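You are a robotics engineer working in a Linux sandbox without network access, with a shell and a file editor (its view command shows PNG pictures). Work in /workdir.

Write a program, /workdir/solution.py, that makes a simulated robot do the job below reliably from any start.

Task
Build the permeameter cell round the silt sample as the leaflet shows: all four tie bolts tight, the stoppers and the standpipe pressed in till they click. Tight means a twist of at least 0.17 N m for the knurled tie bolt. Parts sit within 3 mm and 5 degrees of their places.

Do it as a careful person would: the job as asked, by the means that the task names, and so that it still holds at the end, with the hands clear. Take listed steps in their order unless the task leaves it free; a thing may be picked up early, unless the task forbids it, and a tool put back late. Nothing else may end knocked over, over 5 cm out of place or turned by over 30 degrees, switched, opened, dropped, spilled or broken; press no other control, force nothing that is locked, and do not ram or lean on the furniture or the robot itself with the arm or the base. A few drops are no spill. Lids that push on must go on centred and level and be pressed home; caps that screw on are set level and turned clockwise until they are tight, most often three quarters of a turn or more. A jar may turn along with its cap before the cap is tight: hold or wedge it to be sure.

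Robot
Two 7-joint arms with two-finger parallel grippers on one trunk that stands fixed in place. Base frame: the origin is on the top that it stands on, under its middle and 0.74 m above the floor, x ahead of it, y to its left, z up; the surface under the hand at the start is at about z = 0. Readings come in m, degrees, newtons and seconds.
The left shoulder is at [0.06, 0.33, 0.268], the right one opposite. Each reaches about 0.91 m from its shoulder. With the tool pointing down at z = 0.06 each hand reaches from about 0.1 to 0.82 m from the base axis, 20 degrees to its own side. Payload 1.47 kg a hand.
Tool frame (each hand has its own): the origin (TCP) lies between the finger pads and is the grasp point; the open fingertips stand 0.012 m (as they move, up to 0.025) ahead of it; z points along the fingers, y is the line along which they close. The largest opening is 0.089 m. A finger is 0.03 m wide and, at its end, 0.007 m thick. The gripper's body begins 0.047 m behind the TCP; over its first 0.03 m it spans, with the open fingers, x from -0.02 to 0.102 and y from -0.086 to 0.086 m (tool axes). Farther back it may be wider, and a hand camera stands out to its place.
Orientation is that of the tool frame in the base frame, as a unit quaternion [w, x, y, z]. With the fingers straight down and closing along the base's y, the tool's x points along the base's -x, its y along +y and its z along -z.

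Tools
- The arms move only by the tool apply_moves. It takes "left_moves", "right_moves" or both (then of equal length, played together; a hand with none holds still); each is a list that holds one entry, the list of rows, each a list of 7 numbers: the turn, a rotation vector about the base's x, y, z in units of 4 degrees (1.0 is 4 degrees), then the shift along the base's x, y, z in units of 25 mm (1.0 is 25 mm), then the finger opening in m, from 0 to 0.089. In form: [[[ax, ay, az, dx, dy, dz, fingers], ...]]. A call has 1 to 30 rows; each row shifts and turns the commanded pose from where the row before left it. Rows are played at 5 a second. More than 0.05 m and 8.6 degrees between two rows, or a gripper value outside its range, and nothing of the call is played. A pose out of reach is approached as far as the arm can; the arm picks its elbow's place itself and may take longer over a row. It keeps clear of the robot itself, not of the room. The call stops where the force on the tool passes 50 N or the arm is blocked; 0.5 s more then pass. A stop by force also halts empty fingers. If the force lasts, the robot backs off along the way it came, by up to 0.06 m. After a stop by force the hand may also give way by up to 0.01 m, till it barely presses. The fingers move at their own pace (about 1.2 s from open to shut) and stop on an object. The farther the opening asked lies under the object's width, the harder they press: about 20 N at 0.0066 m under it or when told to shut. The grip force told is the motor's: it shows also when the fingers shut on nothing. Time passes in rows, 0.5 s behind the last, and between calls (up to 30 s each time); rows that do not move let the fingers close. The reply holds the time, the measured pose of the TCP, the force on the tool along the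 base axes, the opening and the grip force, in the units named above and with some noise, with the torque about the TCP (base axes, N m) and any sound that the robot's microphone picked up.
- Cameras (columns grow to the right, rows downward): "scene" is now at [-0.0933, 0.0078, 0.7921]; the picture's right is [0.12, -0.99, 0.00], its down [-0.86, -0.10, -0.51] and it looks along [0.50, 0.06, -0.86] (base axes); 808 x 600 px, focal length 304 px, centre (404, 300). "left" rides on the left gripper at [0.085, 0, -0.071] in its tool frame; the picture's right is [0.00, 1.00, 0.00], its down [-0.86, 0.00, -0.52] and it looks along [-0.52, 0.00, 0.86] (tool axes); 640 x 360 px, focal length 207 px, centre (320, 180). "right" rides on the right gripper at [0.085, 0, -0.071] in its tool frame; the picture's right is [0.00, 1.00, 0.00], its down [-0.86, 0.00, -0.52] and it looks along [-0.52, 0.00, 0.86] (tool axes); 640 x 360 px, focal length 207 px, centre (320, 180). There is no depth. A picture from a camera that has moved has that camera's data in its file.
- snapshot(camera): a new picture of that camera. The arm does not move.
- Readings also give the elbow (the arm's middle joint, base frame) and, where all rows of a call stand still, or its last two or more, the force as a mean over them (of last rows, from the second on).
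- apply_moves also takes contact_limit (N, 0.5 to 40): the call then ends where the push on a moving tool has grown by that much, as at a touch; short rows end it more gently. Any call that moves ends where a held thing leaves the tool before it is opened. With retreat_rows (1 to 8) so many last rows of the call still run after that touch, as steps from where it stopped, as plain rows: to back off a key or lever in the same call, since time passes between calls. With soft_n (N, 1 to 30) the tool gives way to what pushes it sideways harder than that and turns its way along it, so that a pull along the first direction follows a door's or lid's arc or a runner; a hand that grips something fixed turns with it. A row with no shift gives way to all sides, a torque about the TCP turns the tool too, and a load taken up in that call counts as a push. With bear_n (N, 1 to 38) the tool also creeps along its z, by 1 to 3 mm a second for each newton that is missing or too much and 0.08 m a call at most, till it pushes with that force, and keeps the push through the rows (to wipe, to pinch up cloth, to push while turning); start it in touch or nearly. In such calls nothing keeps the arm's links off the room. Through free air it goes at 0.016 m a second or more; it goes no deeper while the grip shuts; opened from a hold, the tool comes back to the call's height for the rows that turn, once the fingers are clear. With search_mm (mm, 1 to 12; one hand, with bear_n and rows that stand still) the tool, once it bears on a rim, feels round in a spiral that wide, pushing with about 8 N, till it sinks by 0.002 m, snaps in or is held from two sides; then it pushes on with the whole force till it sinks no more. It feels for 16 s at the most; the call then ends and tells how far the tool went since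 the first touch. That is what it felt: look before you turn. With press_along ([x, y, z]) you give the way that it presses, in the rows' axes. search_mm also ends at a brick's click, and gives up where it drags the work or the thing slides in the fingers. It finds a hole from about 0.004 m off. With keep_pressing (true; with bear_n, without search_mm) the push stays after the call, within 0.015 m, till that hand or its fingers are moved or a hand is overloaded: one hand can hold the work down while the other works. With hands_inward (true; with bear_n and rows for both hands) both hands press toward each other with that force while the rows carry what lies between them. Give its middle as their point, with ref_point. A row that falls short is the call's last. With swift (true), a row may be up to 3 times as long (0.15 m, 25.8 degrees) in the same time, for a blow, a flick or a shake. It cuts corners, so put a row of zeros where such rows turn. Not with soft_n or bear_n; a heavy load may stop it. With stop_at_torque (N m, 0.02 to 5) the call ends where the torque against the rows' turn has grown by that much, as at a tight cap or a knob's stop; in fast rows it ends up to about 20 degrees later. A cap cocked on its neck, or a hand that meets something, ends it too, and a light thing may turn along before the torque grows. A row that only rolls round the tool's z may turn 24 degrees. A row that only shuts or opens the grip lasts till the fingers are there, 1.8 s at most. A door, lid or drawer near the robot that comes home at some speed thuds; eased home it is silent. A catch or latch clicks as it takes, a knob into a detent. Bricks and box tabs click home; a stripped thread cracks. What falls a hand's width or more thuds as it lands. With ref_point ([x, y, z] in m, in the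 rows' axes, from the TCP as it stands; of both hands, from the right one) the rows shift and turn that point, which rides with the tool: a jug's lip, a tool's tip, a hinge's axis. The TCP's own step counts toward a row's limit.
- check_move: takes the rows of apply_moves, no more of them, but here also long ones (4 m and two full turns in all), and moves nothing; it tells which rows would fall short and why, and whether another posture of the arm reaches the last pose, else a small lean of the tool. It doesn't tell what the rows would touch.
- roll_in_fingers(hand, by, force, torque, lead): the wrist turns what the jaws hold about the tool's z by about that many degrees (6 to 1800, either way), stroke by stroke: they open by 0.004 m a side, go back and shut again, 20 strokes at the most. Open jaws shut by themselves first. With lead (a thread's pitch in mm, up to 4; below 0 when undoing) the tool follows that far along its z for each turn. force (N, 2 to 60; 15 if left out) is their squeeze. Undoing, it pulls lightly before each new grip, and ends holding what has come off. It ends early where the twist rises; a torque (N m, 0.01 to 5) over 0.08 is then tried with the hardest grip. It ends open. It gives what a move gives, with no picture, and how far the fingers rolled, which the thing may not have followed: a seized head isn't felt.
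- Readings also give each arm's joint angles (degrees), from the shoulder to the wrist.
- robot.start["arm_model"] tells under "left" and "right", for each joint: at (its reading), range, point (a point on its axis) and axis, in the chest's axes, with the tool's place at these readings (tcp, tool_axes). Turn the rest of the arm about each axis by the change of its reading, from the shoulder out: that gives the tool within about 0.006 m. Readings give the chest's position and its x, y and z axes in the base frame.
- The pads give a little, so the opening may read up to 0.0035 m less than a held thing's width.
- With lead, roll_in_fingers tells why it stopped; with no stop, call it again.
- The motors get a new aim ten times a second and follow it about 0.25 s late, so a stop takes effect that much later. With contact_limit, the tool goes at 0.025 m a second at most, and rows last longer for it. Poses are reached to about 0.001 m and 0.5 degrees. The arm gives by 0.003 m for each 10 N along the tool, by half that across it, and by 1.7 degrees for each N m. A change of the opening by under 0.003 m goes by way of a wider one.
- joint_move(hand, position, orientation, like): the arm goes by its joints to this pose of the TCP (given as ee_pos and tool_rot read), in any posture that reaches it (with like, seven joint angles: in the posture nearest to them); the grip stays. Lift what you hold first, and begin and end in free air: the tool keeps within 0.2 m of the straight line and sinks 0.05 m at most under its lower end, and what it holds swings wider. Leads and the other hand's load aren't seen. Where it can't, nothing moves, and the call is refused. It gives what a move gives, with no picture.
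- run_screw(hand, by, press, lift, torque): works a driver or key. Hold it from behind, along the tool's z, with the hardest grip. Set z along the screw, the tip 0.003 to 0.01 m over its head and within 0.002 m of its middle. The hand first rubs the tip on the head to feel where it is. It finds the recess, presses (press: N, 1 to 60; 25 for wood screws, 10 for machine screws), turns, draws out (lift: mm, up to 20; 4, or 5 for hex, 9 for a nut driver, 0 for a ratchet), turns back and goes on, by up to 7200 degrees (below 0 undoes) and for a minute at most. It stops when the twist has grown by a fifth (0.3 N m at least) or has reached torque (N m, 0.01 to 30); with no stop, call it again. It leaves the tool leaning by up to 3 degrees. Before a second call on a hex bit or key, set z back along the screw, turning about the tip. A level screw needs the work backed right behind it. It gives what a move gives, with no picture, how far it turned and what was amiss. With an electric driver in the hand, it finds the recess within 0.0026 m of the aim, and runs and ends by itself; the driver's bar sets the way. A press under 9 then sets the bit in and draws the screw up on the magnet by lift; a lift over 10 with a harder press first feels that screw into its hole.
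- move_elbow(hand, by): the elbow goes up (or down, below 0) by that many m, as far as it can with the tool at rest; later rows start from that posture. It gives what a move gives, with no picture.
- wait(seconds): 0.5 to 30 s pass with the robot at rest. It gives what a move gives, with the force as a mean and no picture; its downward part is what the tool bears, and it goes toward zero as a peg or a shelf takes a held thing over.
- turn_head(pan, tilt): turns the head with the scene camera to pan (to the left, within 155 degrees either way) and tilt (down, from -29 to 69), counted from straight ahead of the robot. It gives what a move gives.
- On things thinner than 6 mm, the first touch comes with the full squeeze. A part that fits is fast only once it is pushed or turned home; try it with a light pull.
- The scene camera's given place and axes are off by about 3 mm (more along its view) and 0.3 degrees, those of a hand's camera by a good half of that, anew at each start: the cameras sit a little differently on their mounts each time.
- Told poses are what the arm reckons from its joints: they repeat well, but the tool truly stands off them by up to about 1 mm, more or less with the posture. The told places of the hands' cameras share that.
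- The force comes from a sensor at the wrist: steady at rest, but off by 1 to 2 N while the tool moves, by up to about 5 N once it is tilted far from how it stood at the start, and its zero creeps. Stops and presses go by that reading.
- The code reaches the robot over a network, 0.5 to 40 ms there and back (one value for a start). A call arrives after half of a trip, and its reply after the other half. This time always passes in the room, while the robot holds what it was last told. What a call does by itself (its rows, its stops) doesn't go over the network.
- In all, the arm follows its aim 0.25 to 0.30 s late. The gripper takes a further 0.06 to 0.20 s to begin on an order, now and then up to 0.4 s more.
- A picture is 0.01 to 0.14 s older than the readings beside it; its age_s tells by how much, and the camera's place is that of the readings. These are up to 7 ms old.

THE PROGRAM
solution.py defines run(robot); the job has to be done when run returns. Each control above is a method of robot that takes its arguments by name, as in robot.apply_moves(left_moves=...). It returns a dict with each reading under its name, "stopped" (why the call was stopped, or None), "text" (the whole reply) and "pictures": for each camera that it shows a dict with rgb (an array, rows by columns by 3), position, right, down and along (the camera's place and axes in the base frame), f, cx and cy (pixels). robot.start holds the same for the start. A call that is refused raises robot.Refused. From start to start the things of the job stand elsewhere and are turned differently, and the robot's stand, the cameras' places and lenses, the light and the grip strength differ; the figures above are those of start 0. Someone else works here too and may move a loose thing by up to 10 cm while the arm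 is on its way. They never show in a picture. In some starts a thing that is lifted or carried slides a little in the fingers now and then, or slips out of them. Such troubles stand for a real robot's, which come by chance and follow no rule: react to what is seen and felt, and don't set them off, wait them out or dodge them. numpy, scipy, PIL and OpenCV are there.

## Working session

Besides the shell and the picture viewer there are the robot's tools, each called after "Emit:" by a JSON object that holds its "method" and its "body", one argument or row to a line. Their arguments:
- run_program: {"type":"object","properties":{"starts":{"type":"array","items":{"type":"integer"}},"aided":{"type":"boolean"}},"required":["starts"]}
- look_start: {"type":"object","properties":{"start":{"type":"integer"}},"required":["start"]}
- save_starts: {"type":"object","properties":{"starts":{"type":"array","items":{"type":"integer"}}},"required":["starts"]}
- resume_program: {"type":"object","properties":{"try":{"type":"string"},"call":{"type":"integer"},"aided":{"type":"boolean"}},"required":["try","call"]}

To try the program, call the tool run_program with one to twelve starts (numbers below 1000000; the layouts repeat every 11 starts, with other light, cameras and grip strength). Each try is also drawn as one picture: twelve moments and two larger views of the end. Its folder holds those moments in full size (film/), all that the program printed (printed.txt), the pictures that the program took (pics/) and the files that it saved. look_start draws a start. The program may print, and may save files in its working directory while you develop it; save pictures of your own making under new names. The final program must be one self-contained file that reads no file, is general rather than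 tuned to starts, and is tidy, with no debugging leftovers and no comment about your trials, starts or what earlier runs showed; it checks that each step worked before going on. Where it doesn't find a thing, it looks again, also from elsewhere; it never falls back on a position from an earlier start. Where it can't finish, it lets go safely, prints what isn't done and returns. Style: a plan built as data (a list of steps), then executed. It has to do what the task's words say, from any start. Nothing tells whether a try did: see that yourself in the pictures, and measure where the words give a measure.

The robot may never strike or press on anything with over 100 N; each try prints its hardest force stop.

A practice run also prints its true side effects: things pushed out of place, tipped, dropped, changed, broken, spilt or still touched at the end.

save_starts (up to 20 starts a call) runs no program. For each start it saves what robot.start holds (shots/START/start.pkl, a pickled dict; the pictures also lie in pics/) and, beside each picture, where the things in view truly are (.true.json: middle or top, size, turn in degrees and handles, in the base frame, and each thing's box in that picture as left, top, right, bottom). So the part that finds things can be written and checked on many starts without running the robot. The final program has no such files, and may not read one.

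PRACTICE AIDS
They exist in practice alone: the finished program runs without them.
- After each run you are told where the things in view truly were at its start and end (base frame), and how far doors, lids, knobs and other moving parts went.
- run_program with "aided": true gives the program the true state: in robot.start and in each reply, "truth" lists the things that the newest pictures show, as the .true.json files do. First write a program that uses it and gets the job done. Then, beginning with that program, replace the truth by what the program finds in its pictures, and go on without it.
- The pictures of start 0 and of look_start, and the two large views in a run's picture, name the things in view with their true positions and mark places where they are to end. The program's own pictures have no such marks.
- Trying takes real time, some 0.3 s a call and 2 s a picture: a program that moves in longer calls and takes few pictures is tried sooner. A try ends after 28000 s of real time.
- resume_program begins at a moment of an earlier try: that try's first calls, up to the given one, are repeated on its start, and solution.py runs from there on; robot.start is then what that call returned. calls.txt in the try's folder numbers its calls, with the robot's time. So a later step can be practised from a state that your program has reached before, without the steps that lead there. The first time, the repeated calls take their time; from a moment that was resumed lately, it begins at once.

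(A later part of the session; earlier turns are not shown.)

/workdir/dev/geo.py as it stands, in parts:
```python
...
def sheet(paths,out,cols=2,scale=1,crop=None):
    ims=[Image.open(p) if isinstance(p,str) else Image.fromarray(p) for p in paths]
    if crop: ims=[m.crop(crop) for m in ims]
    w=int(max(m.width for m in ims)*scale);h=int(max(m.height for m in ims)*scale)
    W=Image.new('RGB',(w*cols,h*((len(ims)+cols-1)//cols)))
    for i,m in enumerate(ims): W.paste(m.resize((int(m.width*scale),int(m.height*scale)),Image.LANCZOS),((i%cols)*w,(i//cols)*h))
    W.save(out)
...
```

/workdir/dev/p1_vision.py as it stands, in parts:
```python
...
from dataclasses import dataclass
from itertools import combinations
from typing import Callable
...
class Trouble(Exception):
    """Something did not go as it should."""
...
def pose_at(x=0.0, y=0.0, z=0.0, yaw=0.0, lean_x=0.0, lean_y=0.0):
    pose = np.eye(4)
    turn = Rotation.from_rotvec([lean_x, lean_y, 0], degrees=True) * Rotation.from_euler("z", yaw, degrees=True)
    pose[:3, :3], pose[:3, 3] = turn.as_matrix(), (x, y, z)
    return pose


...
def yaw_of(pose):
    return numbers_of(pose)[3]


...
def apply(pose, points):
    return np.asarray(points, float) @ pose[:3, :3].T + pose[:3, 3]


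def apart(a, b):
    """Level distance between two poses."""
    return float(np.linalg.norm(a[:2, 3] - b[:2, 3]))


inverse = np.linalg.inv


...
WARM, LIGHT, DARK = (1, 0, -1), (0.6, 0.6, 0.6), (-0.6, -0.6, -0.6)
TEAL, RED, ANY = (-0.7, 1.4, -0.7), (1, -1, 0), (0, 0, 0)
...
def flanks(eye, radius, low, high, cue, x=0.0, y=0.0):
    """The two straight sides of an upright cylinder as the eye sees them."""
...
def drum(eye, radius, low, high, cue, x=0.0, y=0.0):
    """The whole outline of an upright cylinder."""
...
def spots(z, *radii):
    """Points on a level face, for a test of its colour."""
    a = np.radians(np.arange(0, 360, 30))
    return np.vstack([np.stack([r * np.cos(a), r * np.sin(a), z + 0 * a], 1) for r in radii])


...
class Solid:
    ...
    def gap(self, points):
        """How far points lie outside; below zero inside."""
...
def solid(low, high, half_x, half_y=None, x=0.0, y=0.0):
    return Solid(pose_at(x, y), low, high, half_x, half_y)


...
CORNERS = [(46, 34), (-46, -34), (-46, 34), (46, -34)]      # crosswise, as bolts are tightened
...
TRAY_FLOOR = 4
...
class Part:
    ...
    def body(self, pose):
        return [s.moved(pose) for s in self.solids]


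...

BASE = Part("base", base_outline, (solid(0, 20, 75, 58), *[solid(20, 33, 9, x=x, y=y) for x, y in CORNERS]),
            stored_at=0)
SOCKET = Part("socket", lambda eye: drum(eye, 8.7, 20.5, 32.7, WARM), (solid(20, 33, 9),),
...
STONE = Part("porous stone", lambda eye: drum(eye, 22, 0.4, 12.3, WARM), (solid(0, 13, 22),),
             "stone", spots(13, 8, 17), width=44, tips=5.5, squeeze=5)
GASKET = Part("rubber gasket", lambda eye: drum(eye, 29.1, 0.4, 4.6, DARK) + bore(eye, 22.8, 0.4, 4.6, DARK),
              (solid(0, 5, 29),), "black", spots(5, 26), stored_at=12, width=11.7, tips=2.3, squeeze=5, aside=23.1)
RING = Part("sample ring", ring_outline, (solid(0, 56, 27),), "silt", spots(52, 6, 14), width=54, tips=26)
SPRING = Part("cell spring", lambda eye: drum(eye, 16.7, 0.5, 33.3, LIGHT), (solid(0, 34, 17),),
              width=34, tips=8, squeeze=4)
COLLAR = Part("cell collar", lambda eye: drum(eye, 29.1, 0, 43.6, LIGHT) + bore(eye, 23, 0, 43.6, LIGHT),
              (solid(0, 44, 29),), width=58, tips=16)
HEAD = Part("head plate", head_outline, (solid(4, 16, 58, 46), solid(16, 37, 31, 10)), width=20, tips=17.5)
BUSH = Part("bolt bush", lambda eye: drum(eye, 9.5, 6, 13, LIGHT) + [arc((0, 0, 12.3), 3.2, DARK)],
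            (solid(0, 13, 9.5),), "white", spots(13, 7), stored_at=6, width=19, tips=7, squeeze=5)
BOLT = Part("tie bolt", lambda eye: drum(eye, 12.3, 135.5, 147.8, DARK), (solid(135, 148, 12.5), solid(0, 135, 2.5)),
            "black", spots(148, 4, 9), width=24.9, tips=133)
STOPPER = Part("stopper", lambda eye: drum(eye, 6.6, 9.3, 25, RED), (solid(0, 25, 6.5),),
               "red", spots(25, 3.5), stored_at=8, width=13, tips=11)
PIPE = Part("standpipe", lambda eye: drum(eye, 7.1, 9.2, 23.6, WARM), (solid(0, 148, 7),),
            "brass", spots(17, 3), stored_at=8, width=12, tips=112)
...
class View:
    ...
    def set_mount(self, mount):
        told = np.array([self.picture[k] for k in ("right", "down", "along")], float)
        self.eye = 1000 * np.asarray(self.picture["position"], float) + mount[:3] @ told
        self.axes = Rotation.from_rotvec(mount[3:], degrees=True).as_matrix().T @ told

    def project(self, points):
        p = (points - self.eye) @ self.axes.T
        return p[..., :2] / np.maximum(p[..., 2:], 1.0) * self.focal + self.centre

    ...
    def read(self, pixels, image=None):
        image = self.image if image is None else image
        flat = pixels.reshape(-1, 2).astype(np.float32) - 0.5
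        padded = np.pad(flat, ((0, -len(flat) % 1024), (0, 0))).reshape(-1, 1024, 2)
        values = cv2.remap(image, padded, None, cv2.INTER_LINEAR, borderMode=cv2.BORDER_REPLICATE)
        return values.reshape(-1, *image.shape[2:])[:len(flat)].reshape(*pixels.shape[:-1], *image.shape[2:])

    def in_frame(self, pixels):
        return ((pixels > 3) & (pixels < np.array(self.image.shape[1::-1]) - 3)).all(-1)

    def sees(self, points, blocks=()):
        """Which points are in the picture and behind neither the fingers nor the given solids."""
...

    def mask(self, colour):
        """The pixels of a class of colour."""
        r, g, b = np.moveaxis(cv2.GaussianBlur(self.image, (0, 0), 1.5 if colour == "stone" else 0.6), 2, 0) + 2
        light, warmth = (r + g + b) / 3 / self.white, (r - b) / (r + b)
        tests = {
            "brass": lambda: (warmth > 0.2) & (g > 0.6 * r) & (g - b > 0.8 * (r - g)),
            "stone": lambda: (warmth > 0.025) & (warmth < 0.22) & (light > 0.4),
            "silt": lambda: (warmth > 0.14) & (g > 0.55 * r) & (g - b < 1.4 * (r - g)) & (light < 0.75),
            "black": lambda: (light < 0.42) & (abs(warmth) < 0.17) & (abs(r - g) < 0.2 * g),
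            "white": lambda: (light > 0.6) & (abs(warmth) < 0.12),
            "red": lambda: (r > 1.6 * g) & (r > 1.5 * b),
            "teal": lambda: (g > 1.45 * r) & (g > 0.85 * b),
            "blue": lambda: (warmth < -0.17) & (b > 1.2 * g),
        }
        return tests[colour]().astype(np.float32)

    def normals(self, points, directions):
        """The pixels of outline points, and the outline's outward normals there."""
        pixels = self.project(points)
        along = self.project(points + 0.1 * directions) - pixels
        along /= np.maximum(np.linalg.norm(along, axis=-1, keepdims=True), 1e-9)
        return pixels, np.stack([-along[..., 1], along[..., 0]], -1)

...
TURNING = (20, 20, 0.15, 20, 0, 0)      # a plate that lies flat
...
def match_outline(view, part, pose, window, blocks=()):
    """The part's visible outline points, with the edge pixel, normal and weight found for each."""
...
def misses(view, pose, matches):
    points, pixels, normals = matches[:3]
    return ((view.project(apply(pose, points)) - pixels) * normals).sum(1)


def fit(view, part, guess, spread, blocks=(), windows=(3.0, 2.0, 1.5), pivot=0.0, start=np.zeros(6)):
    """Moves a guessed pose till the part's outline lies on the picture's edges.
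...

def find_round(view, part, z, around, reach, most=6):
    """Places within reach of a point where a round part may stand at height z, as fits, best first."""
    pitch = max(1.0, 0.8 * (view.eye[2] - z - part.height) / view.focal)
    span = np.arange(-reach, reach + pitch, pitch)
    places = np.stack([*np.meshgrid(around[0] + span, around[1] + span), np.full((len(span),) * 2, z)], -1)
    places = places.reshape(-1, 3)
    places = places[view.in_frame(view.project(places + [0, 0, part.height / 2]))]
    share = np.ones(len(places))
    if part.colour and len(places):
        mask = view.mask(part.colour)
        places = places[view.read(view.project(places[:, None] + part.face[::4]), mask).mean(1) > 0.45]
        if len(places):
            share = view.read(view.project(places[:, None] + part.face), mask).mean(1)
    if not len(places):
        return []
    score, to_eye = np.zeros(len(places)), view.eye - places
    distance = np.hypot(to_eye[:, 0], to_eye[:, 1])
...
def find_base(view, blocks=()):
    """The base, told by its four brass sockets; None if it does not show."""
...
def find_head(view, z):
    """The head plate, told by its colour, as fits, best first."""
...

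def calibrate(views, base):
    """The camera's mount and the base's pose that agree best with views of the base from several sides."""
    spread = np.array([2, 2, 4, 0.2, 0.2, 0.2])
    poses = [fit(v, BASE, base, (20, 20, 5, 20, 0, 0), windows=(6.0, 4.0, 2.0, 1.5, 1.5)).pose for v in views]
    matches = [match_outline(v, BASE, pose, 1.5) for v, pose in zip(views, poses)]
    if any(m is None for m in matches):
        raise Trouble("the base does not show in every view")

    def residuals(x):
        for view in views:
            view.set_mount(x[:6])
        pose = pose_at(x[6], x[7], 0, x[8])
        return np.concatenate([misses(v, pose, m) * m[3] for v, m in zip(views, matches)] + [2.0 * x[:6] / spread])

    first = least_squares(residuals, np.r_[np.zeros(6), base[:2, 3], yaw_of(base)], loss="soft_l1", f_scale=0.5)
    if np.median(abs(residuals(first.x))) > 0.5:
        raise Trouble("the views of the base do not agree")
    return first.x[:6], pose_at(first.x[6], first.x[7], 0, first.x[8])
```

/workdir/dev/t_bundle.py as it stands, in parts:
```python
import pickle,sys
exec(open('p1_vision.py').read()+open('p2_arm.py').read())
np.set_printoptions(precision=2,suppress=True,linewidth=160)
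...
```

View /workdir/pics/s1.png

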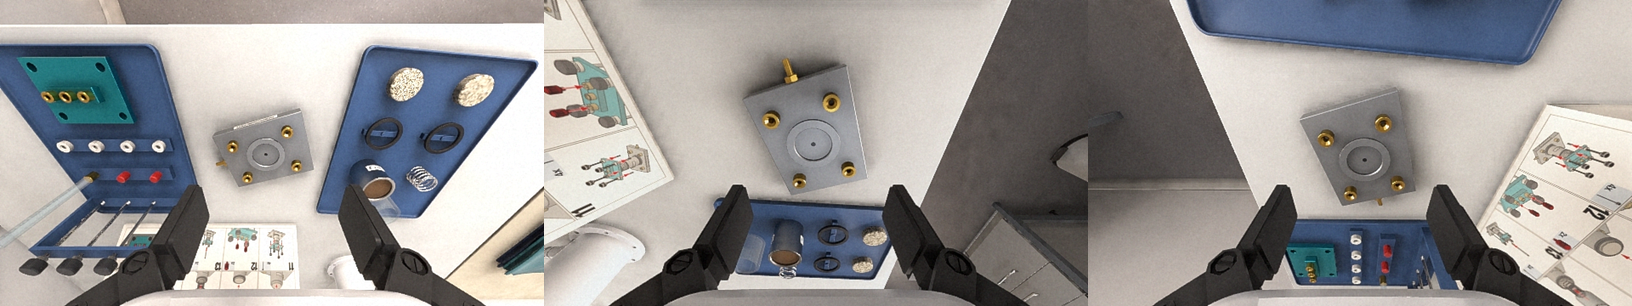

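```bash
cd /workdir/dev; python3 - <<'E'
import re
s=open('p1_vision.py').read()
a=s.index('def calibrate(')
s=s[:a]+'''def calibrate(views):
    """The camera's mount and the base's pose that agree best with views of the base from several sides."""
    fits = [find_base(view) for view in views]
    if not all(fits):
        raise Trouble("the base does not show in every view")
    first = fits[0].pose
    poses = [fit(v, BASE, facing(f.pose, first), (20, 20, 5, 20, 0, 0)).pose for v, f in zip(views, fits)]
    matches = [match_outline(v, BASE, pose, 1.5) for v, pose in zip(views, poses)]
    spread = np.array([2, 2, 4, 0.2, 0.2, 0.2])

    def residuals(x):
        for view in views:
            view.set_mount(x[:6])
        pose = pose_at(x[6], x[7], 0, x[8])
        return np.concatenate([misses(v, pose, m) * m[3] for v, m in zip(views, matches)] + [2.0 * x[:6] / spread])

    best = least_squares(residuals, np.r_[np.zeros(6), first[:2, 3], yaw_of(first)], loss="soft_l1", f_scale=0.5).x
    base = pose_at(best[6], best[7], 0, best[8])
    if np.median(abs(residuals(best))) > 0.5 or any(apart(fit(v, BASE, base, TURNING).pose, base) > 1 for v in views):
        raise Trouble("the views of the base do not agree")
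    return best[:6], base


def evidence(views, part, pose, blocks):
    """How well the views bear out a part at a pose, from 0 to 1, and its pose by their mean."""
    scores, weights, places = [], [], []
    for view in views:
        found = fit(view, part, pose, (2, 2, 0.15, 2 * (part is HEAD), 0, 0), blocks, (2.0, 1.5))
        if found.seen > 0.3:
            scores.append(found.match * (apart(found.pose, pose) < 5) * view.shows_colour(part, found.pose, blocks))
            weights.append(found.seen / np.linalg.norm(view.eye - pose[:3, 3]) ** 2)
            places.append(found.pose[:2, 3])
    if not np.any(scores):
        return 0.0, pose
    mean = np.average(places, axis=0, weights=np.multiply(weights, scores))
    return np.average(scores, weights=weights) * min(1.0, 0.5 + 0.25 * len(scores)), pose_at(*mean, pose[2, 3], yaw_of(pose))


def search(views, part, heights, around, reach, known):
    """Where the views show a part that is none of the known solids: (score, pose), best first."""
    guesses = []
    for view in views:
        for z in heights:
            fits = find_head(view, z) if part is HEAD else find_round(view, part, z, around, reach, known)
            for found in fits:
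                pose = pose_at(*found.pose[:2, 3], z, yaw_of(found.pose))
                if found.match > 0.3 and all(np.linalg.norm(pose - g) > 1.5 for g in guesses):
                    guesses.append(pose)
    found = []
    for score, pose in sorted((evidence(views, part, g, known) for g in guesses), key=lambda e: -e[0]):
        if all(apart(pose, other) > 1.5 * part.radius for _, other in found):
            found.append((score, pose))
    return found
'''
s=s.replace('''inverse = np.linalg.inv
''','''def facing(pose, other):
    """The pose of a plate, or the same turned end for end, whichever is more like the other."""
    return pose @ pose_at(yaw=180) if pose[:3, 0] @ other[:3, 0] < 0 else pose


inverse = np.linalg.inv
''')
s=s.replace('''    def normals(self, points''','''    def shows_colour(self, part, pose, blocks=()):
        """The share of the part's face that has its colour."""
        if part.colour is None:
            return 1.0
        points = apply(pose, part.face)
        points = points[self.sees(points, blocks)]
        return float(self.read(self.project(points), self.mask(part.colour)).mean()) if len(points) else 0.5

    def normals(self, points''')
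s=s.replace('def find_round(view, part, z, around, reach, most=6):','def find_round(view, part, z, around, reach, taken=(), most=6):')
s=s.replace('''    share = np.ones(len(places))
''','''    for other in taken:
        places = places[other.gap(places + [0, 0, part.height / 2]) > part.radius / 2]
    share = np.ones(len(places))
''')
s=s.replace('    def mask(self, colour):','    @cache\n    def mask(self, colour):').replace('from itertools','from functools import cache\nfrom itertools')
s=re.sub(r'SOCKET = Part\(.*?stored_at=0\)\n','',s,flags=re.S)
s=s.replace('width=54, tips=26','width=53.9, tips=26').replace('width=34, tips=8','width=34.1, tips=8').replace('width=20, tips=17.5','width=22, tips=17.5').replace('width=19, tips=7','width=18.7, tips=7').replace('width=13, tips=11','width=14.1, tips=11')
open('p1_vision.py','w').write(s)
E
cat > t_inv.py <<'E'
from t_bundle import *
import time,sys
def truth(D):
    T=D['start']['truth']; T=T if isinstance(T,list) else T['things']
    for n,name,kw,r in D['log']:
        if len(r.get('truth') or [])>len(T): T=r['truth']
    nm={'cell head plate':HEAD,'knurled tie bolt':BOLT}
    P={p.name:p for p in (STONE,GASKET,RING,SPRING,COLLAR,BUSH)}; P.update(nm)
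    out=[(P[t['name']],1000*np.array(t['centre'][:2])) for t in T if t['name'] in P]
    b=[p for q,p in out if q is BOLT]; u=(b[2]-b[0])/108; n=np.array([u[1],-u[0]]); out.append((BOLT,b[2]+54*u)); c=b[0]+81*u
    out+=[(STOPPER,c+74*n-60*u),(STOPPER,c+74*n),(PIPE,c+74*n+60*u)]
    return out
COUNT={HEAD:1,RING:1,STONE:2,STOPPER:2,BUSH:4,BOLT:4,PIPE:1,GASKET:2,SPRING:1,COLLAR:1}
if __name__=='__main__':
 for s in map(int,sys.argv[2:]):
  run=f'{sys.argv[1]}_start{s}'
  D=pickle.load(open(f'../runs/{run}/log.pkl','rb')); T=truth(D)
  for side,sg in (('left',1),('right',-1)):
    W=views(run,side); t0=time.time(); m,base=calibrate(W[:3]); W=W[3:6]
    for v in W: v.set_mount(m)
    known=BASE.body(base); txt=''
    for part,n in COUNT.items():
        F=search(W,part,[part.stored_at],(470,base[1,3]+290*sg),230,known)
        row=[]
        for sc,p in F:
            e=min(np.linalg.norm(p[:2,3]-q) for pp,q in T if pp is part)
            if e<8: row.append('%.2f/%.0f'%(sc,e)); known+=part.body(p)
            elif sc>0.2: row.append('X%.2f(%d,%d)'%(sc,*(p[:2,3]-[0,base[1,3]])))
        if row: txt+=' %s:'%part.name.split()[-1][:4]+','.join(row)
    print(s,side[0],m.round(1).tolist() if s==11 else '','%.0fs'%(time.time()-t0),txt,flush=True)
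E
(python3 t_inv.py 017 11 12 13 14 15 16 > /tmp/a.txt 2>&1 &  python3 t_inv.py 017 17 18 19 20 21 > /tmp/b.txt 2>&1; wait); cat /tmp/a.txt /tmp/b.txt
```

```text
11 l [-1.1, -1.1, -1.7, -0.0, -0.0, 0.0] 32s  plat:0.86/1 stop:1.00/2,1.00/2,X0.30(444,208),X0.22(448,264) bush:1.00/2,0.98/1,0.96/1,0.88/2,X0.63(289,359),X0.47(290,157),X0.44(274,219),X0.43(275,157),X0.34(311,289) bolt:0.98/3,0.95/3,0.87/3,0.72/4,X0.45(383,190),X0.42(381,247),X0.38(383,345),X0.34(384,288) stan:X0.75(501,59),X0.42(461,83),0.28/1 spri:X0.57(356,358),X0.56(298,154),X0.52(295,302),X0.52(305,242),X0.50(256,164),X0.48(259,257),X0.47(257,334),X0.39(304,273) coll:X0.53(284,340),X0.49(283,181),X0.47(290,247),X0.43(345,104),X0.41(333,196),X0.33(320,315),X0.33(245,102)
11 r [0.2, -0.9, 0.3, 0.0, 0.0, -0.0] 24s  ring:0.82/1 ston:0.98/1,0.95/0 bush:X0.52(300,-216),X0.44(448,-107),X0.38(268,-62),X0.37(433,-298),X0.36(292,-145),X0.34(271,-90),X0.33(654,-188),X0.32(409,-287),X0.30(301,-197),X0.28(375,-99),X0.25(376,-246),X0.21(293,-88) gask:0.86/1,0.85/1 spri:0.93/1,X0.54(364,-235),X0.39(545,-109),X0.38(438,-102),X0.37(651,-215),X0.37(307,-97),X0.33(646,-287),X0.33(518,-108),X0.28(289,-161),X0.28(406,-165),X0.27(606,-176) coll:0.79/1,X0.33(343,-81),X0.27(500,-92),X0.27(505,-136),X0.24(247,-246),X0.23(277,-172)
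12 l  31s  plat:0.92/1 stop:1.00/1,1.00/2,X0.27(438,283) bush:0.98/1,0.97/1,0.96/0,0.92/1,X0.54(268,86),X0.50(304,382),X0.34(272,180),X0.33(285,387),X0.26(270,156) bolt:0.97/3,0.94/3,0.90/4,0.89/4,X0.62(374,211),X0.48(374,267),X0.35(378,309) stan:X0.47(546,86),X0.30(545,75),0.26/1 spri:X0.56(267,85),X0.56(297,230),X0.40(290,324),X0.40(300,372),X0.30(288,287),X0.29(244,322),X0.29(268,248),X0.20(242,248) coll:X0.48(277,369),X0.47(256,77),X0.43(273,206),X0.33(275,308),X0.24(377,136)
12 r  25s  ring:0.98/1 ston:1.00/0,1.00/0 bush:X0.64(266,-151),X0.61(283,-189),X0.57(282,-167),X0.50(284,-134),X0.47(248,-219),X0.42(238,-192),X0.41(243,-150),X0.40(268,-191),X0.35(436,-322),X0.32(411,-312),X0.32(284,-85) stan:X0.35(521,-65) gask:0.92/0,0.91/0 spri:0.97/0,X0.55(264,-202),X0.53(266,-164),X0.47(364,-267),X0.46(265,-80),X0.41(650,-281),X0.38(516,-128),X0.35(351,-120),X0.27(323,-110) coll:0.75/0,X0.54(253,-92),X0.44(252,-190),X0.43(252,-143),X0.34(352,-107),X0.26(424,-110)
13 l  29s  plat:0.90/1 stop:1.00/1,1.00/1,X0.34(436,329) bush:1.00/1,0.99/1,0.98/1,0.95/1,X0.48(275,91),X0.41(278,124),X0.30(267,235),X0.25(248,247) bolt:0.99/3,0.97/2,0.95/2,0.93/2,X0.40(374,308),X0.39(367,268) stan:X0.43(548,75),0.28/1 spri:X0.60(294,307),X0.58(261,240),X0.55(244,151),X0.54(288,356),X0.52(260,73),X0.52(262,316),X0.50(280,270),X0.50(262,191),X0.47(246,394),X0.44(297,416),X0.40(344,204) coll:X0.57(293,432),X0.50(246,143),X0.50(279,306),X0.50(254,200),X0.47(257,375),X0.47(246,87),X0.45(289,477),X0.38(298,358),X0.34(299,221)
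13 r  25s  ring:0.92/1 ston:0.90/1,0.77/0 bush:X0.56(274,-153),X0.54(259,-150),X0.53(300,-273),X0.52(278,-96),X0.50(279,-120),X0.47(303,-258),X0.46(273,-75),X0.35(407,-330),X0.35(259,-80),X0.34(350,-287),X0.34(434,-338) stan:X0.26(421,-204),X0.23(398,-226) gask:0.89/1,0.82/1 spri:0.92/1,X0.58(260,-143),X0.56(366,-278),X0.54(245,-62),X0.43(602,-393),X0.41(277,-198),X0.38(647,-316),X0.35(262,-90),X0.25(317,-133) coll:0.80/1,X0.34(247,-66),X0.34(265,-204),X0.32(402,-287),X0.31(348,-120),X0.28(470,-134),X0.25(386,-350)
14 l  32s  plat:0.91/1 stop:1.00/2,1.00/2 bush:0.98/1,0.96/1,0.91/1,0.82/1,X0.41(269,153),X0.40(295,352),X0.38(295,200),X0.32(268,271),X0.27(293,400) bolt:1.00/3,0.98/3,0.97/3,0.75/2,X0.44(370,183),X0.39(368,240),X0.29(369,290) stan:X0.36(477,91),0.29/2 spri:X0.51(291,167),X0.51(260,81),X0.44(280,276),X0.37(283,336),X0.35(282,230),X0.32(283,305),X0.26(243,319),X0.25(245,287),X0.23(244,213),X0.22(244,172) coll:X0.50(266,332),X0.42(249,169),X0.40(269,238),X0.35(315,188),X0.33(280,109),X0.32(315,254),X0.28(362,105)
14 r  26s  ring:0.97/2 ston:1.00/1,1.00/2 bush:X0.64(260,-240),X0.56(275,-230),X0.55(280,-118),X0.54(241,-184),X0.53(273,-152),X0.53(275,-253),X0.48(275,-279),X0.47(436,-338),X0.45(275,-309),X0.44(280,-103),X0.37(410,-326),X0.23(308,-197) stan:X0.38(399,-211),X0.34(411,-203),X0.25(411,-244) gask:0.92/1,0.86/1 spri:0.96/2,X0.67(245,-245),X0.58(244,-302),X0.54(263,-134),X0.41(646,-354),X0.40(257,-197),X0.40(260,-71),X0.36(322,-135) coll:0.82/2,X0.54(248,-69),X0.51(245,-232),X0.47(282,-278),X0.36(249,-146),X0.33(268,-352),X0.28(372,-126),X0.25(249,-394),X0.21(391,-349)
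15 l  30s  plat:0.89/0 stop:1.00/2,1.00/1 bush:1.00/1,0.96/1,0.94/1,0.83/1,X0.53(270,124),X0.45(265,66),X0.38(289,282),X0.27(260,187) bolt:0.95/3,0.95/3,0.94/2,0.73/3,X0.42(383,346),X0.39(385,191),X0.35(382,248),X0.32(383,298) stan:X0.48(418,92),X0.32(414,82),0.17/1 spri:X0.58(315,165),X0.58(305,275),X0.52(295,236),X0.51(251,187),X0.51(305,314),X0.46(255,241),X0.45(305,346),X0.43(358,358),X0.42(257,291),X0.41(295,194),X0.39(266,330),X0.25(264,358) coll:X0.52(284,341),X0.45(321,119),X0.44(284,249),X0.41(335,264),X0.40(297,62),X0.40(334,197),X0.35(239,94)
15 r  23s  ring:0.96/2 ston:1.00/1,1.00/1 bush:X0.60(241,-150),X0.60(256,-153),X0.57(247,-119),X0.53(439,-283),X0.45(260,-66),X0.44(247,-83),X0.43(262,-122),X0.41(255,-107),X0.40(417,-269),X0.40(300,-205),X0.39(305,-103) stan:X0.37(415,-145),X0.32(391,-164) gask:0.84/2,0.83/1 spri:0.96/2,X0.65(242,-144),X0.50(244,-70),X0.48(331,-85),X0.48(365,-227),X0.42(289,-96),X0.39(649,-266),X0.38(490,-82),X0.37(647,-148),X0.35(408,-142),X0.29(284,-161),X0.27(284,-204) coll:0.77/2,X0.47(299,-84),X0.34(505,-69),X0.27(385,-138)
16 l  19s  plat:0.91/0 ston:X0.37(685,368) stop:1.00/1,1.00/1 bush:0.99/1,0.94/1,0.87/1,0.83/1,X0.50(256,67),X0.37(290,337),X0.37(261,354),X0.22(297,132) bolt:0.98/2,0.97/2,0.95/2,0.75/3,X0.46(369,172),X0.38(365,279),X0.38(368,221),X0.36(365,329) stan:0.37/1,X0.33(461,81),X0.29(472,91),X0.27(562,222) spri:X0.54(276,340),X0.46(277,259),X0.44(302,113),X0.44(279,149),X0.41(276,299),X0.37(366,292),X0.37(278,214),X0.34(429,108) coll:X0.53(246,152),X0.48(260,314),X0.40(257,86),X0.39(265,220),X0.32(310,299),X0.29(312,172),X0.29(338,88),X0.25(312,240)
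16 r  16s  ring:0.96/1 ston:1.00/1,1.00/1 bush:X0.57(263,-255),X0.57(267,-299),X0.52(264,-278),X0.50(404,-294),X0.49(265,-187),X0.41(431,-305),X0.41(244,-175),X0.30(375,-378) stan:X0.38(397,-168),X0.36(455,-59) gask:0.83/1,0.79/1 spri:0.94/1,X0.61(244,-273),X0.59(247,-317),X0.54(351,-256),X0.53(245,-71),X0.50(246,-164),X0.43(248,-209),X0.41(331,-109),X0.27(437,-109) coll:0.84/1,X0.52(232,-259),X0.47(271,-312),X0.37(234,-172),X0.37(276,-106),X0.32(493,-88),X0.29(270,-381),X0.29(487,-137),X0.26(235,-122)
17 l  34s  plat:0.90/3 stop:1.00/3,1.00/4 bush:0.98/3,0.98/3,0.94/3,0.94/2,X0.40(252,462),X0.39(257,495),X0.38(268,111),X0.32(277,305),X0.32(281,248),X0.27(273,231) bolt:0.98/5,0.97/4,0.97/5,0.93/5,X0.35(373,264),X0.32(377,314) stan:X0.52(538,79),0.41/3,X0.31(532,70) spri:X0.51(264,449),X0.49(266,92),X0.46(287,243),X0.40(298,410),X0.39(302,366),X0.35(287,279),X0.35(650,270),X0.32(293,337),X0.29(256,320),X0.28(257,353),X0.28(248,389),X0.23(251,280) coll:X0.48(302,182),X0.43(275,270),X0.43(278,362),X0.42(294,444),X0.40(239,87),X0.31(239,184),X0.30(322,283),X0.30(327,342)
17 r  23s  ring:0.97/1 ston:1.00/1,1.00/0 bush:X0.65(268,-254),X0.59(252,-219),X0.56(270,-86),X0.56(267,-232),X0.55(266,-210),X0.47(241,-208),X0.46(306,-234),X0.44(308,-201),X0.43(273,-142),X0.40(444,-322) stan:X0.64(491,-65),X0.26(417,-225) gask:0.92/1,0.90/0 spri:0.94/1,X0.65(257,-68),X0.61(250,-226),X0.55(246,-281),X0.49(240,-106),X0.49(249,-189),X0.45(255,-164),X0.38(293,-203),X0.35(322,-123),X0.25(367,-122) coll:0.82/0,X0.50(236,-210),X0.37(243,-94),X0.34(332,-110),X0.31(429,-112),X0.31(561,-113)
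18 l  30s  plat:0.90/1 stop:1.00/2,1.00/2 bush:1.00/2,0.98/2,0.96/2,0.86/1,X0.58(267,75),X0.52(305,395),X0.23(245,170) bolt:1.00/4,0.98/4,0.97/3,0.74/3,X0.37(367,220),X0.36(371,278),X0.31(375,327) stan:X0.50(458,89),0.48/1,X0.27(451,78) spri:X0.51(245,162),X0.50(279,234),X0.49(285,171),X0.48(293,389),X0.41(281,261),X0.38(251,81),X0.36(291,358),X0.33(245,227),X0.31(239,338),X0.24(288,317),X0.20(252,375) coll:X0.53(263,386),X0.44(275,231),X0.37(272,287),X0.32(319,300),X0.31(322,362),X0.27(236,78)
18 r  26s  ring:0.85/2 ston:1.00/2,0.98/1 bush:X0.64(254,-146),X0.60(272,-183),X0.57(271,-161),X0.57(268,-139),X0.55(258,-185),X0.52(270,-218),X0.51(297,-268),X0.51(405,-333),X0.38(432,-343),X0.27(301,-196) stan:X0.33(392,-239),X0.30(393,-216),X0.25(404,-250),X0.24(408,-209) gask:0.90/2,0.84/2 spri:0.93/1,X0.53(253,-156),X0.52(240,-208),X0.48(359,-289),X0.41(254,-183),X0.39(251,-62),X0.37(289,-157),X0.36(602,-390),X0.31(644,-301),X0.29(650,-212),X0.29(319,-139) coll:0.75/1,X0.53(238,-137),X0.46(242,-185),X0.31(324,-71),X0.28(406,-133)
19 l  30s  plat:0.91/0 stop:1.00/2,1.00/2 bush:1.00/1,0.99/1,0.98/1,0.97/1,X0.59(284,222),X0.57(287,198),X0.41(280,268) bolt:0.98/2,0.96/3,0.96/2,0.72/2,X0.41(373,278),X0.36(374,328) stan:X0.50(485,88),X0.50(436,62),0.43/2,X0.39(477,79) spri:X0.53(306,261),X0.52(268,251),X0.52(268,316),X0.46(285,371),X0.46(268,203),X0.46(255,228),X0.39(241,409),X0.38(290,287),X0.33(250,377) coll:X0.43(257,153),X0.42(273,386),X0.42(255,304),X0.38(323,301),X0.37(322,368),X0.36(301,207),X0.35(258,61),X0.31(317,508),X0.30(255,252),X0.27(378,203),X0.23(284,452)
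19 r  25s  ring:0.96/2 ston:1.00/1,1.00/1 bush:X0.52(247,-68),X0.51(290,-54),X0.45(300,-274),X0.40(288,-81),X0.36(302,-257),X0.35(275,-74),X0.28(417,-317),X0.25(303,-386),X0.22(288,-154) bolt:X0.25(534,-162) stan:X0.52(472,-62) gask:0.94/1,0.88/1 spri:0.94/1,X0.54(366,-272),X0.52(261,-62),X0.42(650,-289),X0.42(328,-132),X0.40(648,-167),X0.38(648,-214),X0.37(456,-129),X0.28(283,-205),X0.26(287,-380) coll:0.72/1,X0.45(261,-61),X0.39(379,-118),X0.33(541,-113),X0.24(269,-209),X0.24(284,-510),X0.23(396,-345)
20 l  32s  plat:0.88/1 stop:1.00/2,1.00/2,X0.23(435,199) bush:1.00/2,0.96/2,0.94/2,0.87/2,X0.50(274,148),X0.50(273,171),X0.48(268,293),X0.43(268,267) bolt:0.95/3,0.94/4,0.93/3,0.55/4,X0.43(374,180),X0.36(371,288),X0.35(373,329) stan:X0.55(447,89),X0.44(440,80),X0.32(398,62),0.18/2 spri:X0.67(283,335),X0.64(293,163),X0.59(239,207),X0.51(292,271),X0.50(292,229),X0.40(285,297),X0.37(252,284),X0.22(238,347) coll:X0.50(258,330),X0.47(281,171),X0.42(251,65),X0.42(291,244),X0.41(349,104),X0.36(247,229),X0.30(305,112)
20 r  24s  ring:0.94/2 ston:1.00/2,1.00/1 bush:X0.54(269,-94),X0.49(288,-98),X0.43(299,-263),X0.40(262,-81),X0.36(413,-319),X0.32(306,-389),X0.31(283,-71),X0.28(442,-324),X0.25(285,-151) bolt:X0.22(514,-165) stan:X0.47(434,-62),X0.38(403,-192),X0.28(403,-232) gask:0.86/1,0.80/1 spri:0.87/1,X0.59(271,-87),X0.52(365,-272),X0.44(436,-128),X0.41(335,-134),X0.40(650,-285),X0.40(269,-52),X0.32(237,-66),X0.25(279,-200),X0.23(289,-391) coll:0.72/2,X0.45(357,-120),X0.40(256,-56),X0.34(316,-76),X0.32(504,-114),X0.32(275,-163),X0.23(276,-381)
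21 l  30s  plat:0.91/1 stop:1.00/2,1.00/2 bush:1.00/1,0.99/1,0.96/1,0.89/1,X0.55(247,184),X0.51(261,188),X0.40(264,107),X0.39(264,386),X0.38(284,361),X0.37(246,339) bolt:0.97/3,0.97/3,0.96/4,0.94/3,X0.59(358,366),X0.55(358,209),X0.37(358,318),X0.36(358,268) stan:X0.55(461,92),X0.42(455,82),0.36/1,X0.24(551,261) spri:X0.62(262,91),X0.52(279,155),X0.49(248,156),X0.49(269,378),X0.47(268,182),X0.38(269,329),X0.37(270,270),X0.36(268,244) coll:X0.47(255,366),X0.46(255,208),X0.36(385,135),X0.36(243,314),X0.34(289,423),X0.27(499,135)
21 r  25s  ring:0.98/1 ston:1.00/0,1.00/1 bush:X0.69(263,-223),X0.65(280,-204),X0.57(275,-90),X0.55(241,-84),X0.54(279,-258),X0.53(279,-236),X0.44(235,-233),X0.42(279,-104),X0.36(239,-63),X0.32(399,-340),X0.27(437,-340) bolt:X0.31(481,-138) stan:X0.60(473,-58) gask:0.90/0,0.83/1 spri:0.88/0,X0.60(246,-228),X0.56(247,-285),X0.53(358,-286),X0.51(262,-72),X0.48(262,-165),X0.35(260,-122) coll:0.82/0,X0.44(248,-215),X0.43(248,-59),X0.37(242,-340),X0.37(248,-276),X0.30(370,-136)
```

```bash
cd /workdir/dev; cat > t_tmp.py <<'E'
from t_inv import *
from geo import sheet
ims=[]
for s in (11,15,17):
    run=f'017_start{s}'; D=pickle.load(open(f'../runs/{run}/log.pkl','rb')); T=truth(D); p=T[-1][1]
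    W=views(run,'left'); m,b=calibrate(W[:3])
    for v in W[3:6]:
        v.set_mount(m); P=np.array([[*p,z] for z in (8,17,32,156)]); uv=v.project(P); c=(uv[0]+uv[-1])/2
        im=np.array(v.picture['rgb']); im=np.pad(im,((100,100),(100,100),(0,0))); x0,y0=(c+100-[60,60]).astype(int)
        im=cv2.resize(im[y0:y0+120,x0:x0+120],None,fx=4,fy=4,interpolation=cv2.INTER_CUBIC)
        for q in uv: cv2.circle(im,tuple(((q+100-[x0,y0])*4).astype(int).tolist()),2,(255,0,0),-1)
        ims.append(im)
sheet(ims,'../pics/s1.png',cols=3)
E
python3 t_tmp.py
```

```text
(no output)
```

View /workdir/pics/s1.png

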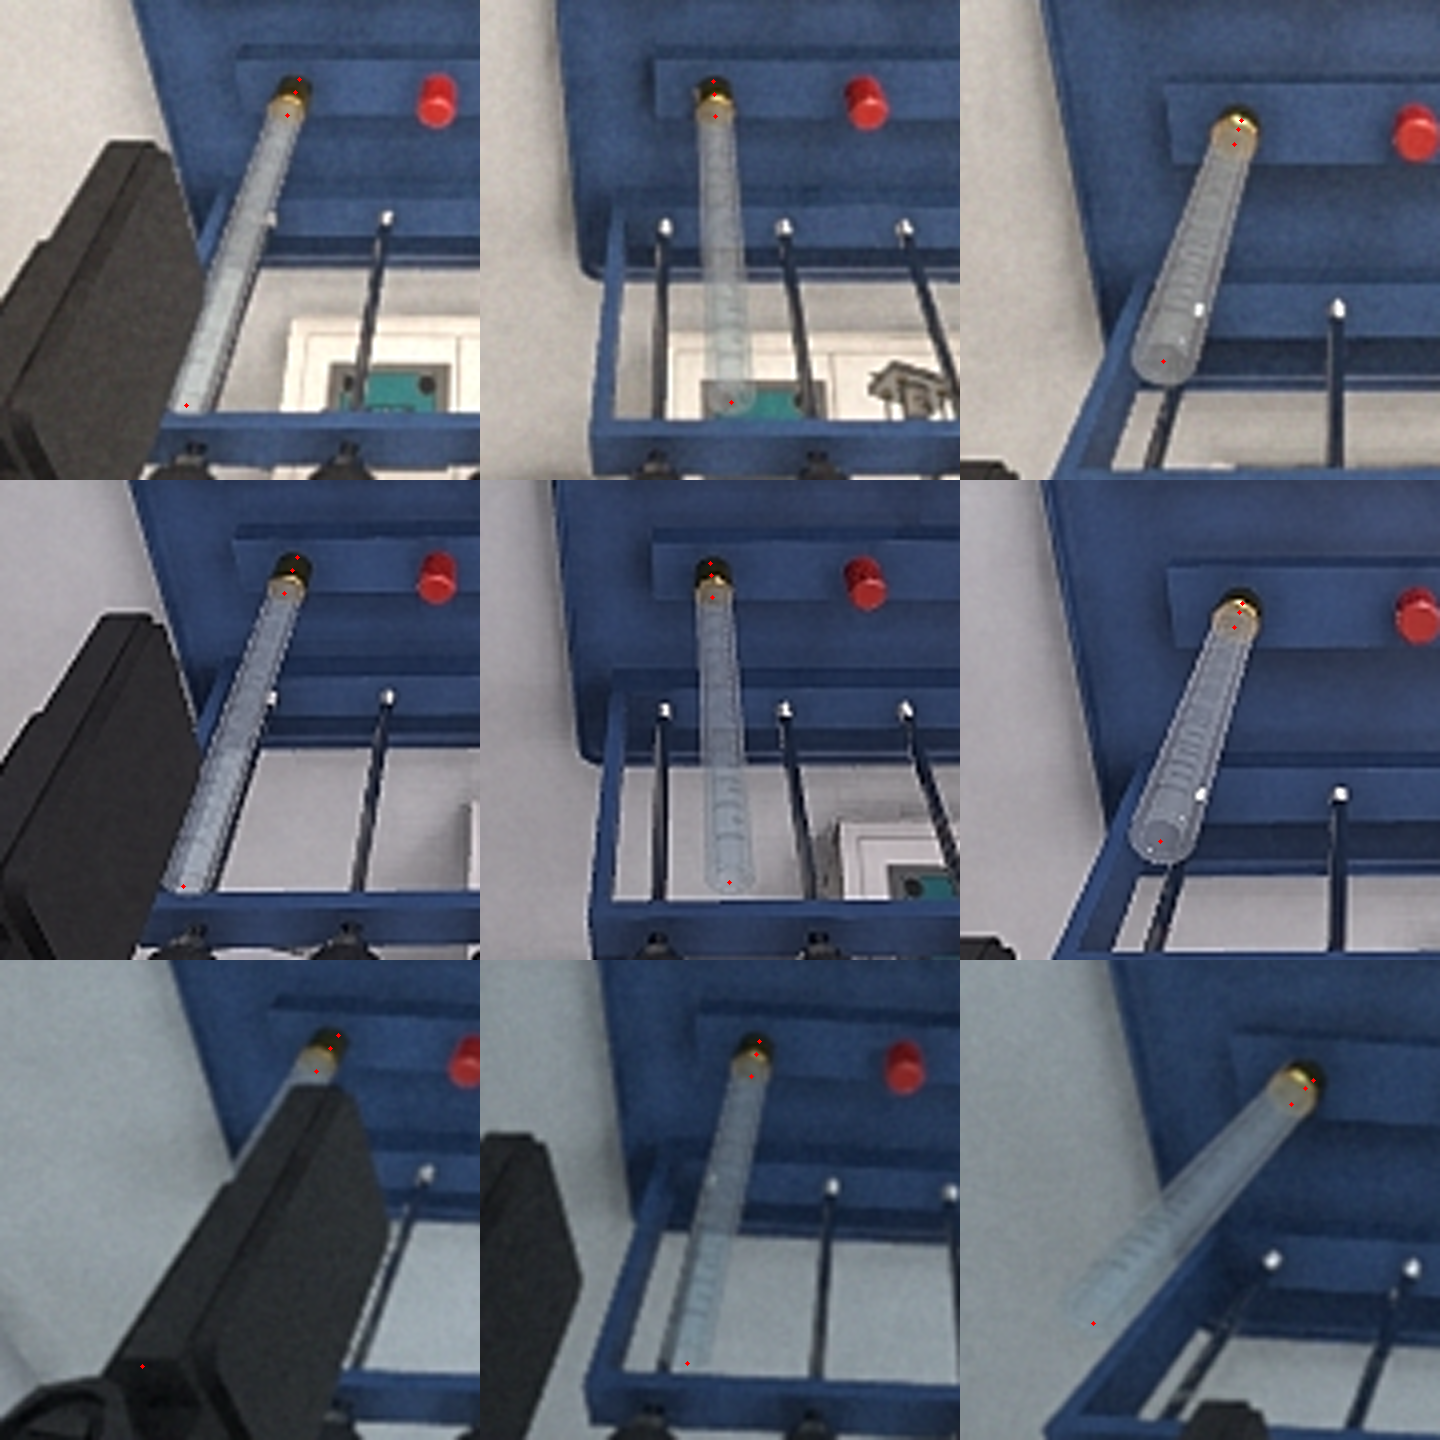

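```bash
cd /workdir/dev; python3 - <<'E'
s=open('p1_vision.py').read()
a=s.index('PIPE = Part('); b=s.index('\n\n\n',a)
s=s[:a]+'''PIPE = Part("standpipe", lambda eye: drum(eye, 7.1, 9.2, 23.6, WARM) + flanks(eye, 6, 30, 100, ANY),
            (solid(0, 148, 7),), "warm", spots(17, 3), stored_at=8, width=12, tips=100)'''+s[b:]
s=s.replace('''            "stone": lambda''','''            "warm": lambda: (warmth > 0.04) & (g > 0.6 * r),
            "stone": lambda''')
s=s.replace('''BASE = Part("base", base_outline, (solid(0, 20, 75, 58), *[solid(20, 33, 9, x=x, y=y) for x, y in CORNERS]),
            stored_at=0)''','''BASE = Part("base", base_outline, (solid(0, 20, 75, 58), solid(0, 18, 98, 8),
                                   *[solid(20, 33, 9, x=x, y=y) for x, y in CORNERS]), stored_at=0)''')
s=s.replace('''    def shows_colour(''','''    @cache
    def trays(self):
        """The pixels within the outlines of the blue trays."""
        filled = np.zeros(self.image.shape[:2], np.float32)
        for contour in cv2.findContours(self.mask("blue").astype(np.uint8), cv2.RETR_EXTERNAL, cv2.CHAIN_APPROX_SIMPLE)[0]:
            if cv2.contourArea(contour) > 1500:
                cv2.fillConvexPoly(filled, cv2.convexHull(contour), 1.0)
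        return filled

    def shows_colour(''')
a=s.index('def find_round('); b=s.index('    share = np.ones(len(places))')
s=s[:a]+'''def find_round(view, part, places, most=6):
    """Which of some places a round part may stand at, as fits, best first."""
    places = places[view.in_frame(view.project(places + [0, 0, part.height / 2]))]
'''+s[b:]
a=s.index('def search('); b=s.index('    found = []\n    for score')
s=s[:a]+'''def search(views, part, heights, around, reach, known, in_tray=False):
    """Where, within reach of a point and clear of the known solids, the views show a part.

    Returns pairs of score and pose, best first.
    """
    span = np.arange(-reach, reach, 1.5)
    places = np.stack(np.meshgrid(around[0] + span, around[1] + span, [TRAY_FLOOR]), -1).reshape(-1, 3)
    if in_tray:
        for view in views:
            pixels = view.project(places)
            places = places[(view.read(pixels, view.trays()) > 0.5) | ~view.in_frame(pixels)]
    for other in known:
        places = places[other.gap(places) > part.radius / 2]
    guesses = []
    for view, z in product(views, heights):
        for found in find_head(view, z) if part is HEAD else find_round(view, part, places * [1, 1, 0] + [0, 0, z]):
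            pose = pose_at(*found.pose[:2, 3], z, yaw_of(found.pose))
            if found.match > 0.3 and all(np.linalg.norm(pose - g) > 1.5 for g in guesses):
                guesses.append(pose)
'''+s[b:]
s=s.replace('import combinations','import combinations, product')
open('p1_vision.py','w').write(s)
s=open('t_inv.py').read().replace('230,known)','230,known,True)').replace('sc>0.2','sc>0.4')
open('t_inv.py','w').write(s)
E
(python3 t_inv.py 017 11 12 13 14 15 16 > /tmp/a.txt 2>&1 &  python3 t_inv.py 017 17 18 19 20 21 > /tmp/b.txt 2>&1; wait); cat /tmp/a.txt /tmp/b.txt
```

```text
11 l [-1.1, -1.1, -1.7, -0.0, -0.0, 0.0] 9s  plat:0.86/1 stop:1.00/2,1.00/2 bush:1.00/2,0.98/1,0.96/1,0.88/2,X0.64(289,359),X0.47(290,157),X0.45(274,219),X0.43(275,157) bolt:0.98/3,0.95/3,0.87/3,0.72/4,X0.45(383,190),X0.44(382,247) stan:0.98/1 spri:X0.56(356,358),X0.56(298,154),X0.53(295,302),X0.52(305,242),X0.50(256,164),X0.50(259,257),X0.47(257,334) coll:X0.53(284,340),X0.49(279,248),X0.48(283,181),X0.43(332,196)
11 r [0.2, -0.9, 0.3, 0.0, 0.0, -0.0] 6s  ring:0.82/1 ston:1.00/1,0.91/0 bush:X0.52(298,-229),X0.41(433,-298) stan:X0.48(598,-223) gask:0.86/1,0.85/1 spri:0.93/1,X0.54(363,-234) coll:0.79/1
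12 l  8s  plat:0.92/1 stop:1.00/1,1.00/2 bush:0.98/1,0.97/1,0.96/0,0.93/1,X0.50(304,382) bolt:0.97/3,0.94/3,0.90/4,0.89/4,X0.59(374,211),X0.49(374,266) stan:0.78/1 spri:X0.55(297,230),X0.42(300,372),X0.41(288,180) coll:X0.48(277,369),X0.45(272,206)
12 r  6s  ring:0.97/1 ston:1.00/0,1.00/0 bush:X0.54(301,-254) gask:0.92/0,0.91/0 spri:0.97/0,X0.51(360,-272) coll:0.75/0
13 l  9s  plat:0.90/1 stop:1.00/1,1.00/1 bush:1.00/1,0.99/1,0.98/1,0.95/1,X0.46(270,314),X0.44(289,340) bolt:0.99/3,0.97/2,0.95/2,0.93/2,X0.50(364,265),X0.41(374,308) stan:0.97/1 spri:X0.60(301,460),X0.58(261,240),X0.55(288,356),X0.54(284,310),X0.50(280,270),X0.47(246,394),X0.45(297,416) coll:X0.58(293,453),X0.50(317,288),X0.49(266,273),X0.48(280,409),X0.40(253,228)
13 r  6s  ring:0.92/1 ston:0.90/1,0.85/1 bush:X0.54(300,-273),X0.52(331,-260),X0.47(303,-258),X0.40(364,-287) gask:0.89/1,0.82/1 spri:0.92/1,X0.58(366,-278),X0.44(602,-393),X0.42(623,-207) coll:0.80/1
14 l  9s  plat:0.91/1 stop:1.00/2,1.00/2 bush:0.98/1,0.96/1,0.92/1,0.82/1,X0.47(244,145),X0.40(269,153) bolt:1.00/3,0.98/3,0.97/3,0.75/2,X0.45(371,183) stan:0.97/2 spri:X0.51(291,167),X0.44(280,276) coll:X0.49(266,332),X0.42(249,169)
14 r  7s  ring:0.97/2 ston:1.00/2,1.00/1 bush:X0.47(436,-338),X0.45(298,-322),X0.45(303,-262) gask:0.92/1,0.86/1 spri:0.96/2,X0.49(366,-275),X0.40(609,-375) coll:0.82/2
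15 l  8s  plat:0.89/0 stop:1.00/2,1.00/1 bush:1.00/1,0.96/1,0.94/1,0.83/1,X0.40(289,360) bolt:0.95/3,0.95/3,0.94/2,0.73/3,X0.42(383,346),X0.41(384,191) stan:0.99/1 spri:X0.58(305,275),X0.52(295,236),X0.50(305,314),X0.50(251,187),X0.49(306,174),X0.47(255,241),X0.44(305,346),X0.44(257,291),X0.43(307,202),X0.42(358,358) coll:X0.53(284,341),X0.45(285,184),X0.44(292,249),X0.41(334,197),X0.41(334,264)
15 r  5s  ring:0.96/2 ston:1.00/1,1.00/1 bush:X0.54(439,-283),X0.45(418,-267) gask:0.84/2,0.83/1 spri:0.96/2,X0.48(365,-227) coll:0.77/2
16 l  7s  plat:0.91/0 stop:1.00/1,1.00/1 bush:0.99/1,0.94/1,0.87/1,0.83/1 bolt:0.98/2,0.97/2,0.95/2,0.75/3,X0.46(369,172) stan:0.97/1 spri:X0.54(276,340),X0.47(277,259),X0.44(279,149),X0.44(302,113),X0.41(276,299) coll:X0.53(246,152),X0.48(260,314)
16 r  5s  ring:0.96/1 ston:1.00/1,1.00/1 bush:X0.47(404,-294),X0.45(291,-331),X0.42(432,-305) stan:X0.45(585,-213) gask:0.83/1,0.79/1 spri:0.94/1,X0.55(352,-256),X0.42(308,-225) coll:0.84/1
17 l  9s  plat:0.90/3 stop:1.00/3,1.00/4 bush:0.98/3,0.98/3,0.94/3,0.94/2,X0.47(272,250) bolt:0.99/5,0.98/5,0.97/4,0.93/5 stan:0.80/3 spri:X0.52(263,449),X0.46(287,243) coll:X0.53(277,431),X0.44(279,362),X0.44(275,270)
17 r  6s  ring:0.97/1 ston:1.00/0,1.00/1 bush:X0.50(306,-264),X0.48(308,-247),X0.44(306,-232),X0.43(308,-200),X0.43(307,-278),X0.41(447,-318) stan:X0.53(603,-233) gask:0.92/1,0.90/0 spri:0.94/1,X0.47(367,-274),X0.41(621,-176),X0.41(619,-363) coll:0.82/0
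18 l  8s  plat:0.90/1 stop:1.00/2,1.00/2 bush:1.00/2,0.98/2,0.96/2,0.86/1,X0.51(305,396),X0.49(278,404) bolt:1.00/4,0.98/4,0.97/3,0.74/3 stan:0.90/1 spri:X0.50(244,178),X0.49(285,171),X0.49(279,234),X0.48(293,389),X0.44(281,261) coll:X0.53(263,386),X0.43(275,231)
18 r  6s  ring:0.85/2 ston:1.00/2,0.98/1 bush:X0.51(405,-333),X0.50(297,-268),X0.43(322,-275),X0.41(437,-339) stan:X0.40(592,-332) gask:0.90/2,0.84/2 spri:0.93/1,X0.50(355,-270) coll:0.75/1
19 l  9s  plat:0.91/0 stop:1.00/2,1.00/2 bush:1.00/1,0.99/1,0.98/1,0.97/1,X0.47(270,312),X0.46(277,268) bolt:0.98/2,0.96/3,0.96/2,0.72/2,X0.43(373,278) stan:0.96/2 spri:X0.53(306,261),X0.52(268,316),X0.47(295,319),X0.47(268,251),X0.47(286,368) coll:X0.42(273,386),X0.42(255,304)
19 r  7s  ring:0.96/2 ston:1.00/1,1.00/1 bush:X0.47(300,-266) gask:0.94/1,0.88/1 spri:0.94/1,X0.58(366,-274),X0.45(616,-360),X0.41(611,-177) coll:0.72/1
20 l  8s  plat:0.88/1 stop:1.00/2,1.00/2 bush:1.00/2,0.96/2,0.94/2,0.86/2,X0.50(273,171),X0.48(268,292),X0.45(257,212),X0.44(268,267) bolt:0.95/3,0.94/4,0.93/3,0.55/4,X0.41(375,180) stan:0.99/1 spri:X0.70(281,338),X0.64(293,163),X0.59(239,207),X0.49(292,271),X0.49(256,152),X0.46(285,227),X0.40(285,297) coll:X0.47(252,353),X0.47(281,171),X0.42(291,244)
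20 r  6s  ring:0.94/2 ston:1.00/2,1.00/1 bush:X0.46(299,-274) stan:X0.45(589,-231) gask:0.86/1,0.80/1 spri:0.87/1,X0.56(364,-277) coll:0.72/2
21 l  8s  plat:0.91/1 stop:1.00/2,1.00/2 bush:1.00/1,0.99/1,0.96/1,0.89/1,X0.55(247,184),X0.52(261,188),X0.40(264,386) bolt:0.97/3,0.97/3,0.96/4,0.94/3,X0.62(358,209),X0.56(358,366) stan:0.97/1 spri:X0.52(279,155),X0.50(265,180),X0.49(268,378),X0.41(246,149) coll:X0.47(253,367),X0.47(255,208)
21 r  5s  ring:0.98/1 ston:1.00/0,1.00/1 bush:X0.43(409,-333),X0.41(291,-299) gask:0.90/0,0.83/1 spri:0.88/0,X0.54(358,-286),X0.40(607,-377) coll:0.82/0
```

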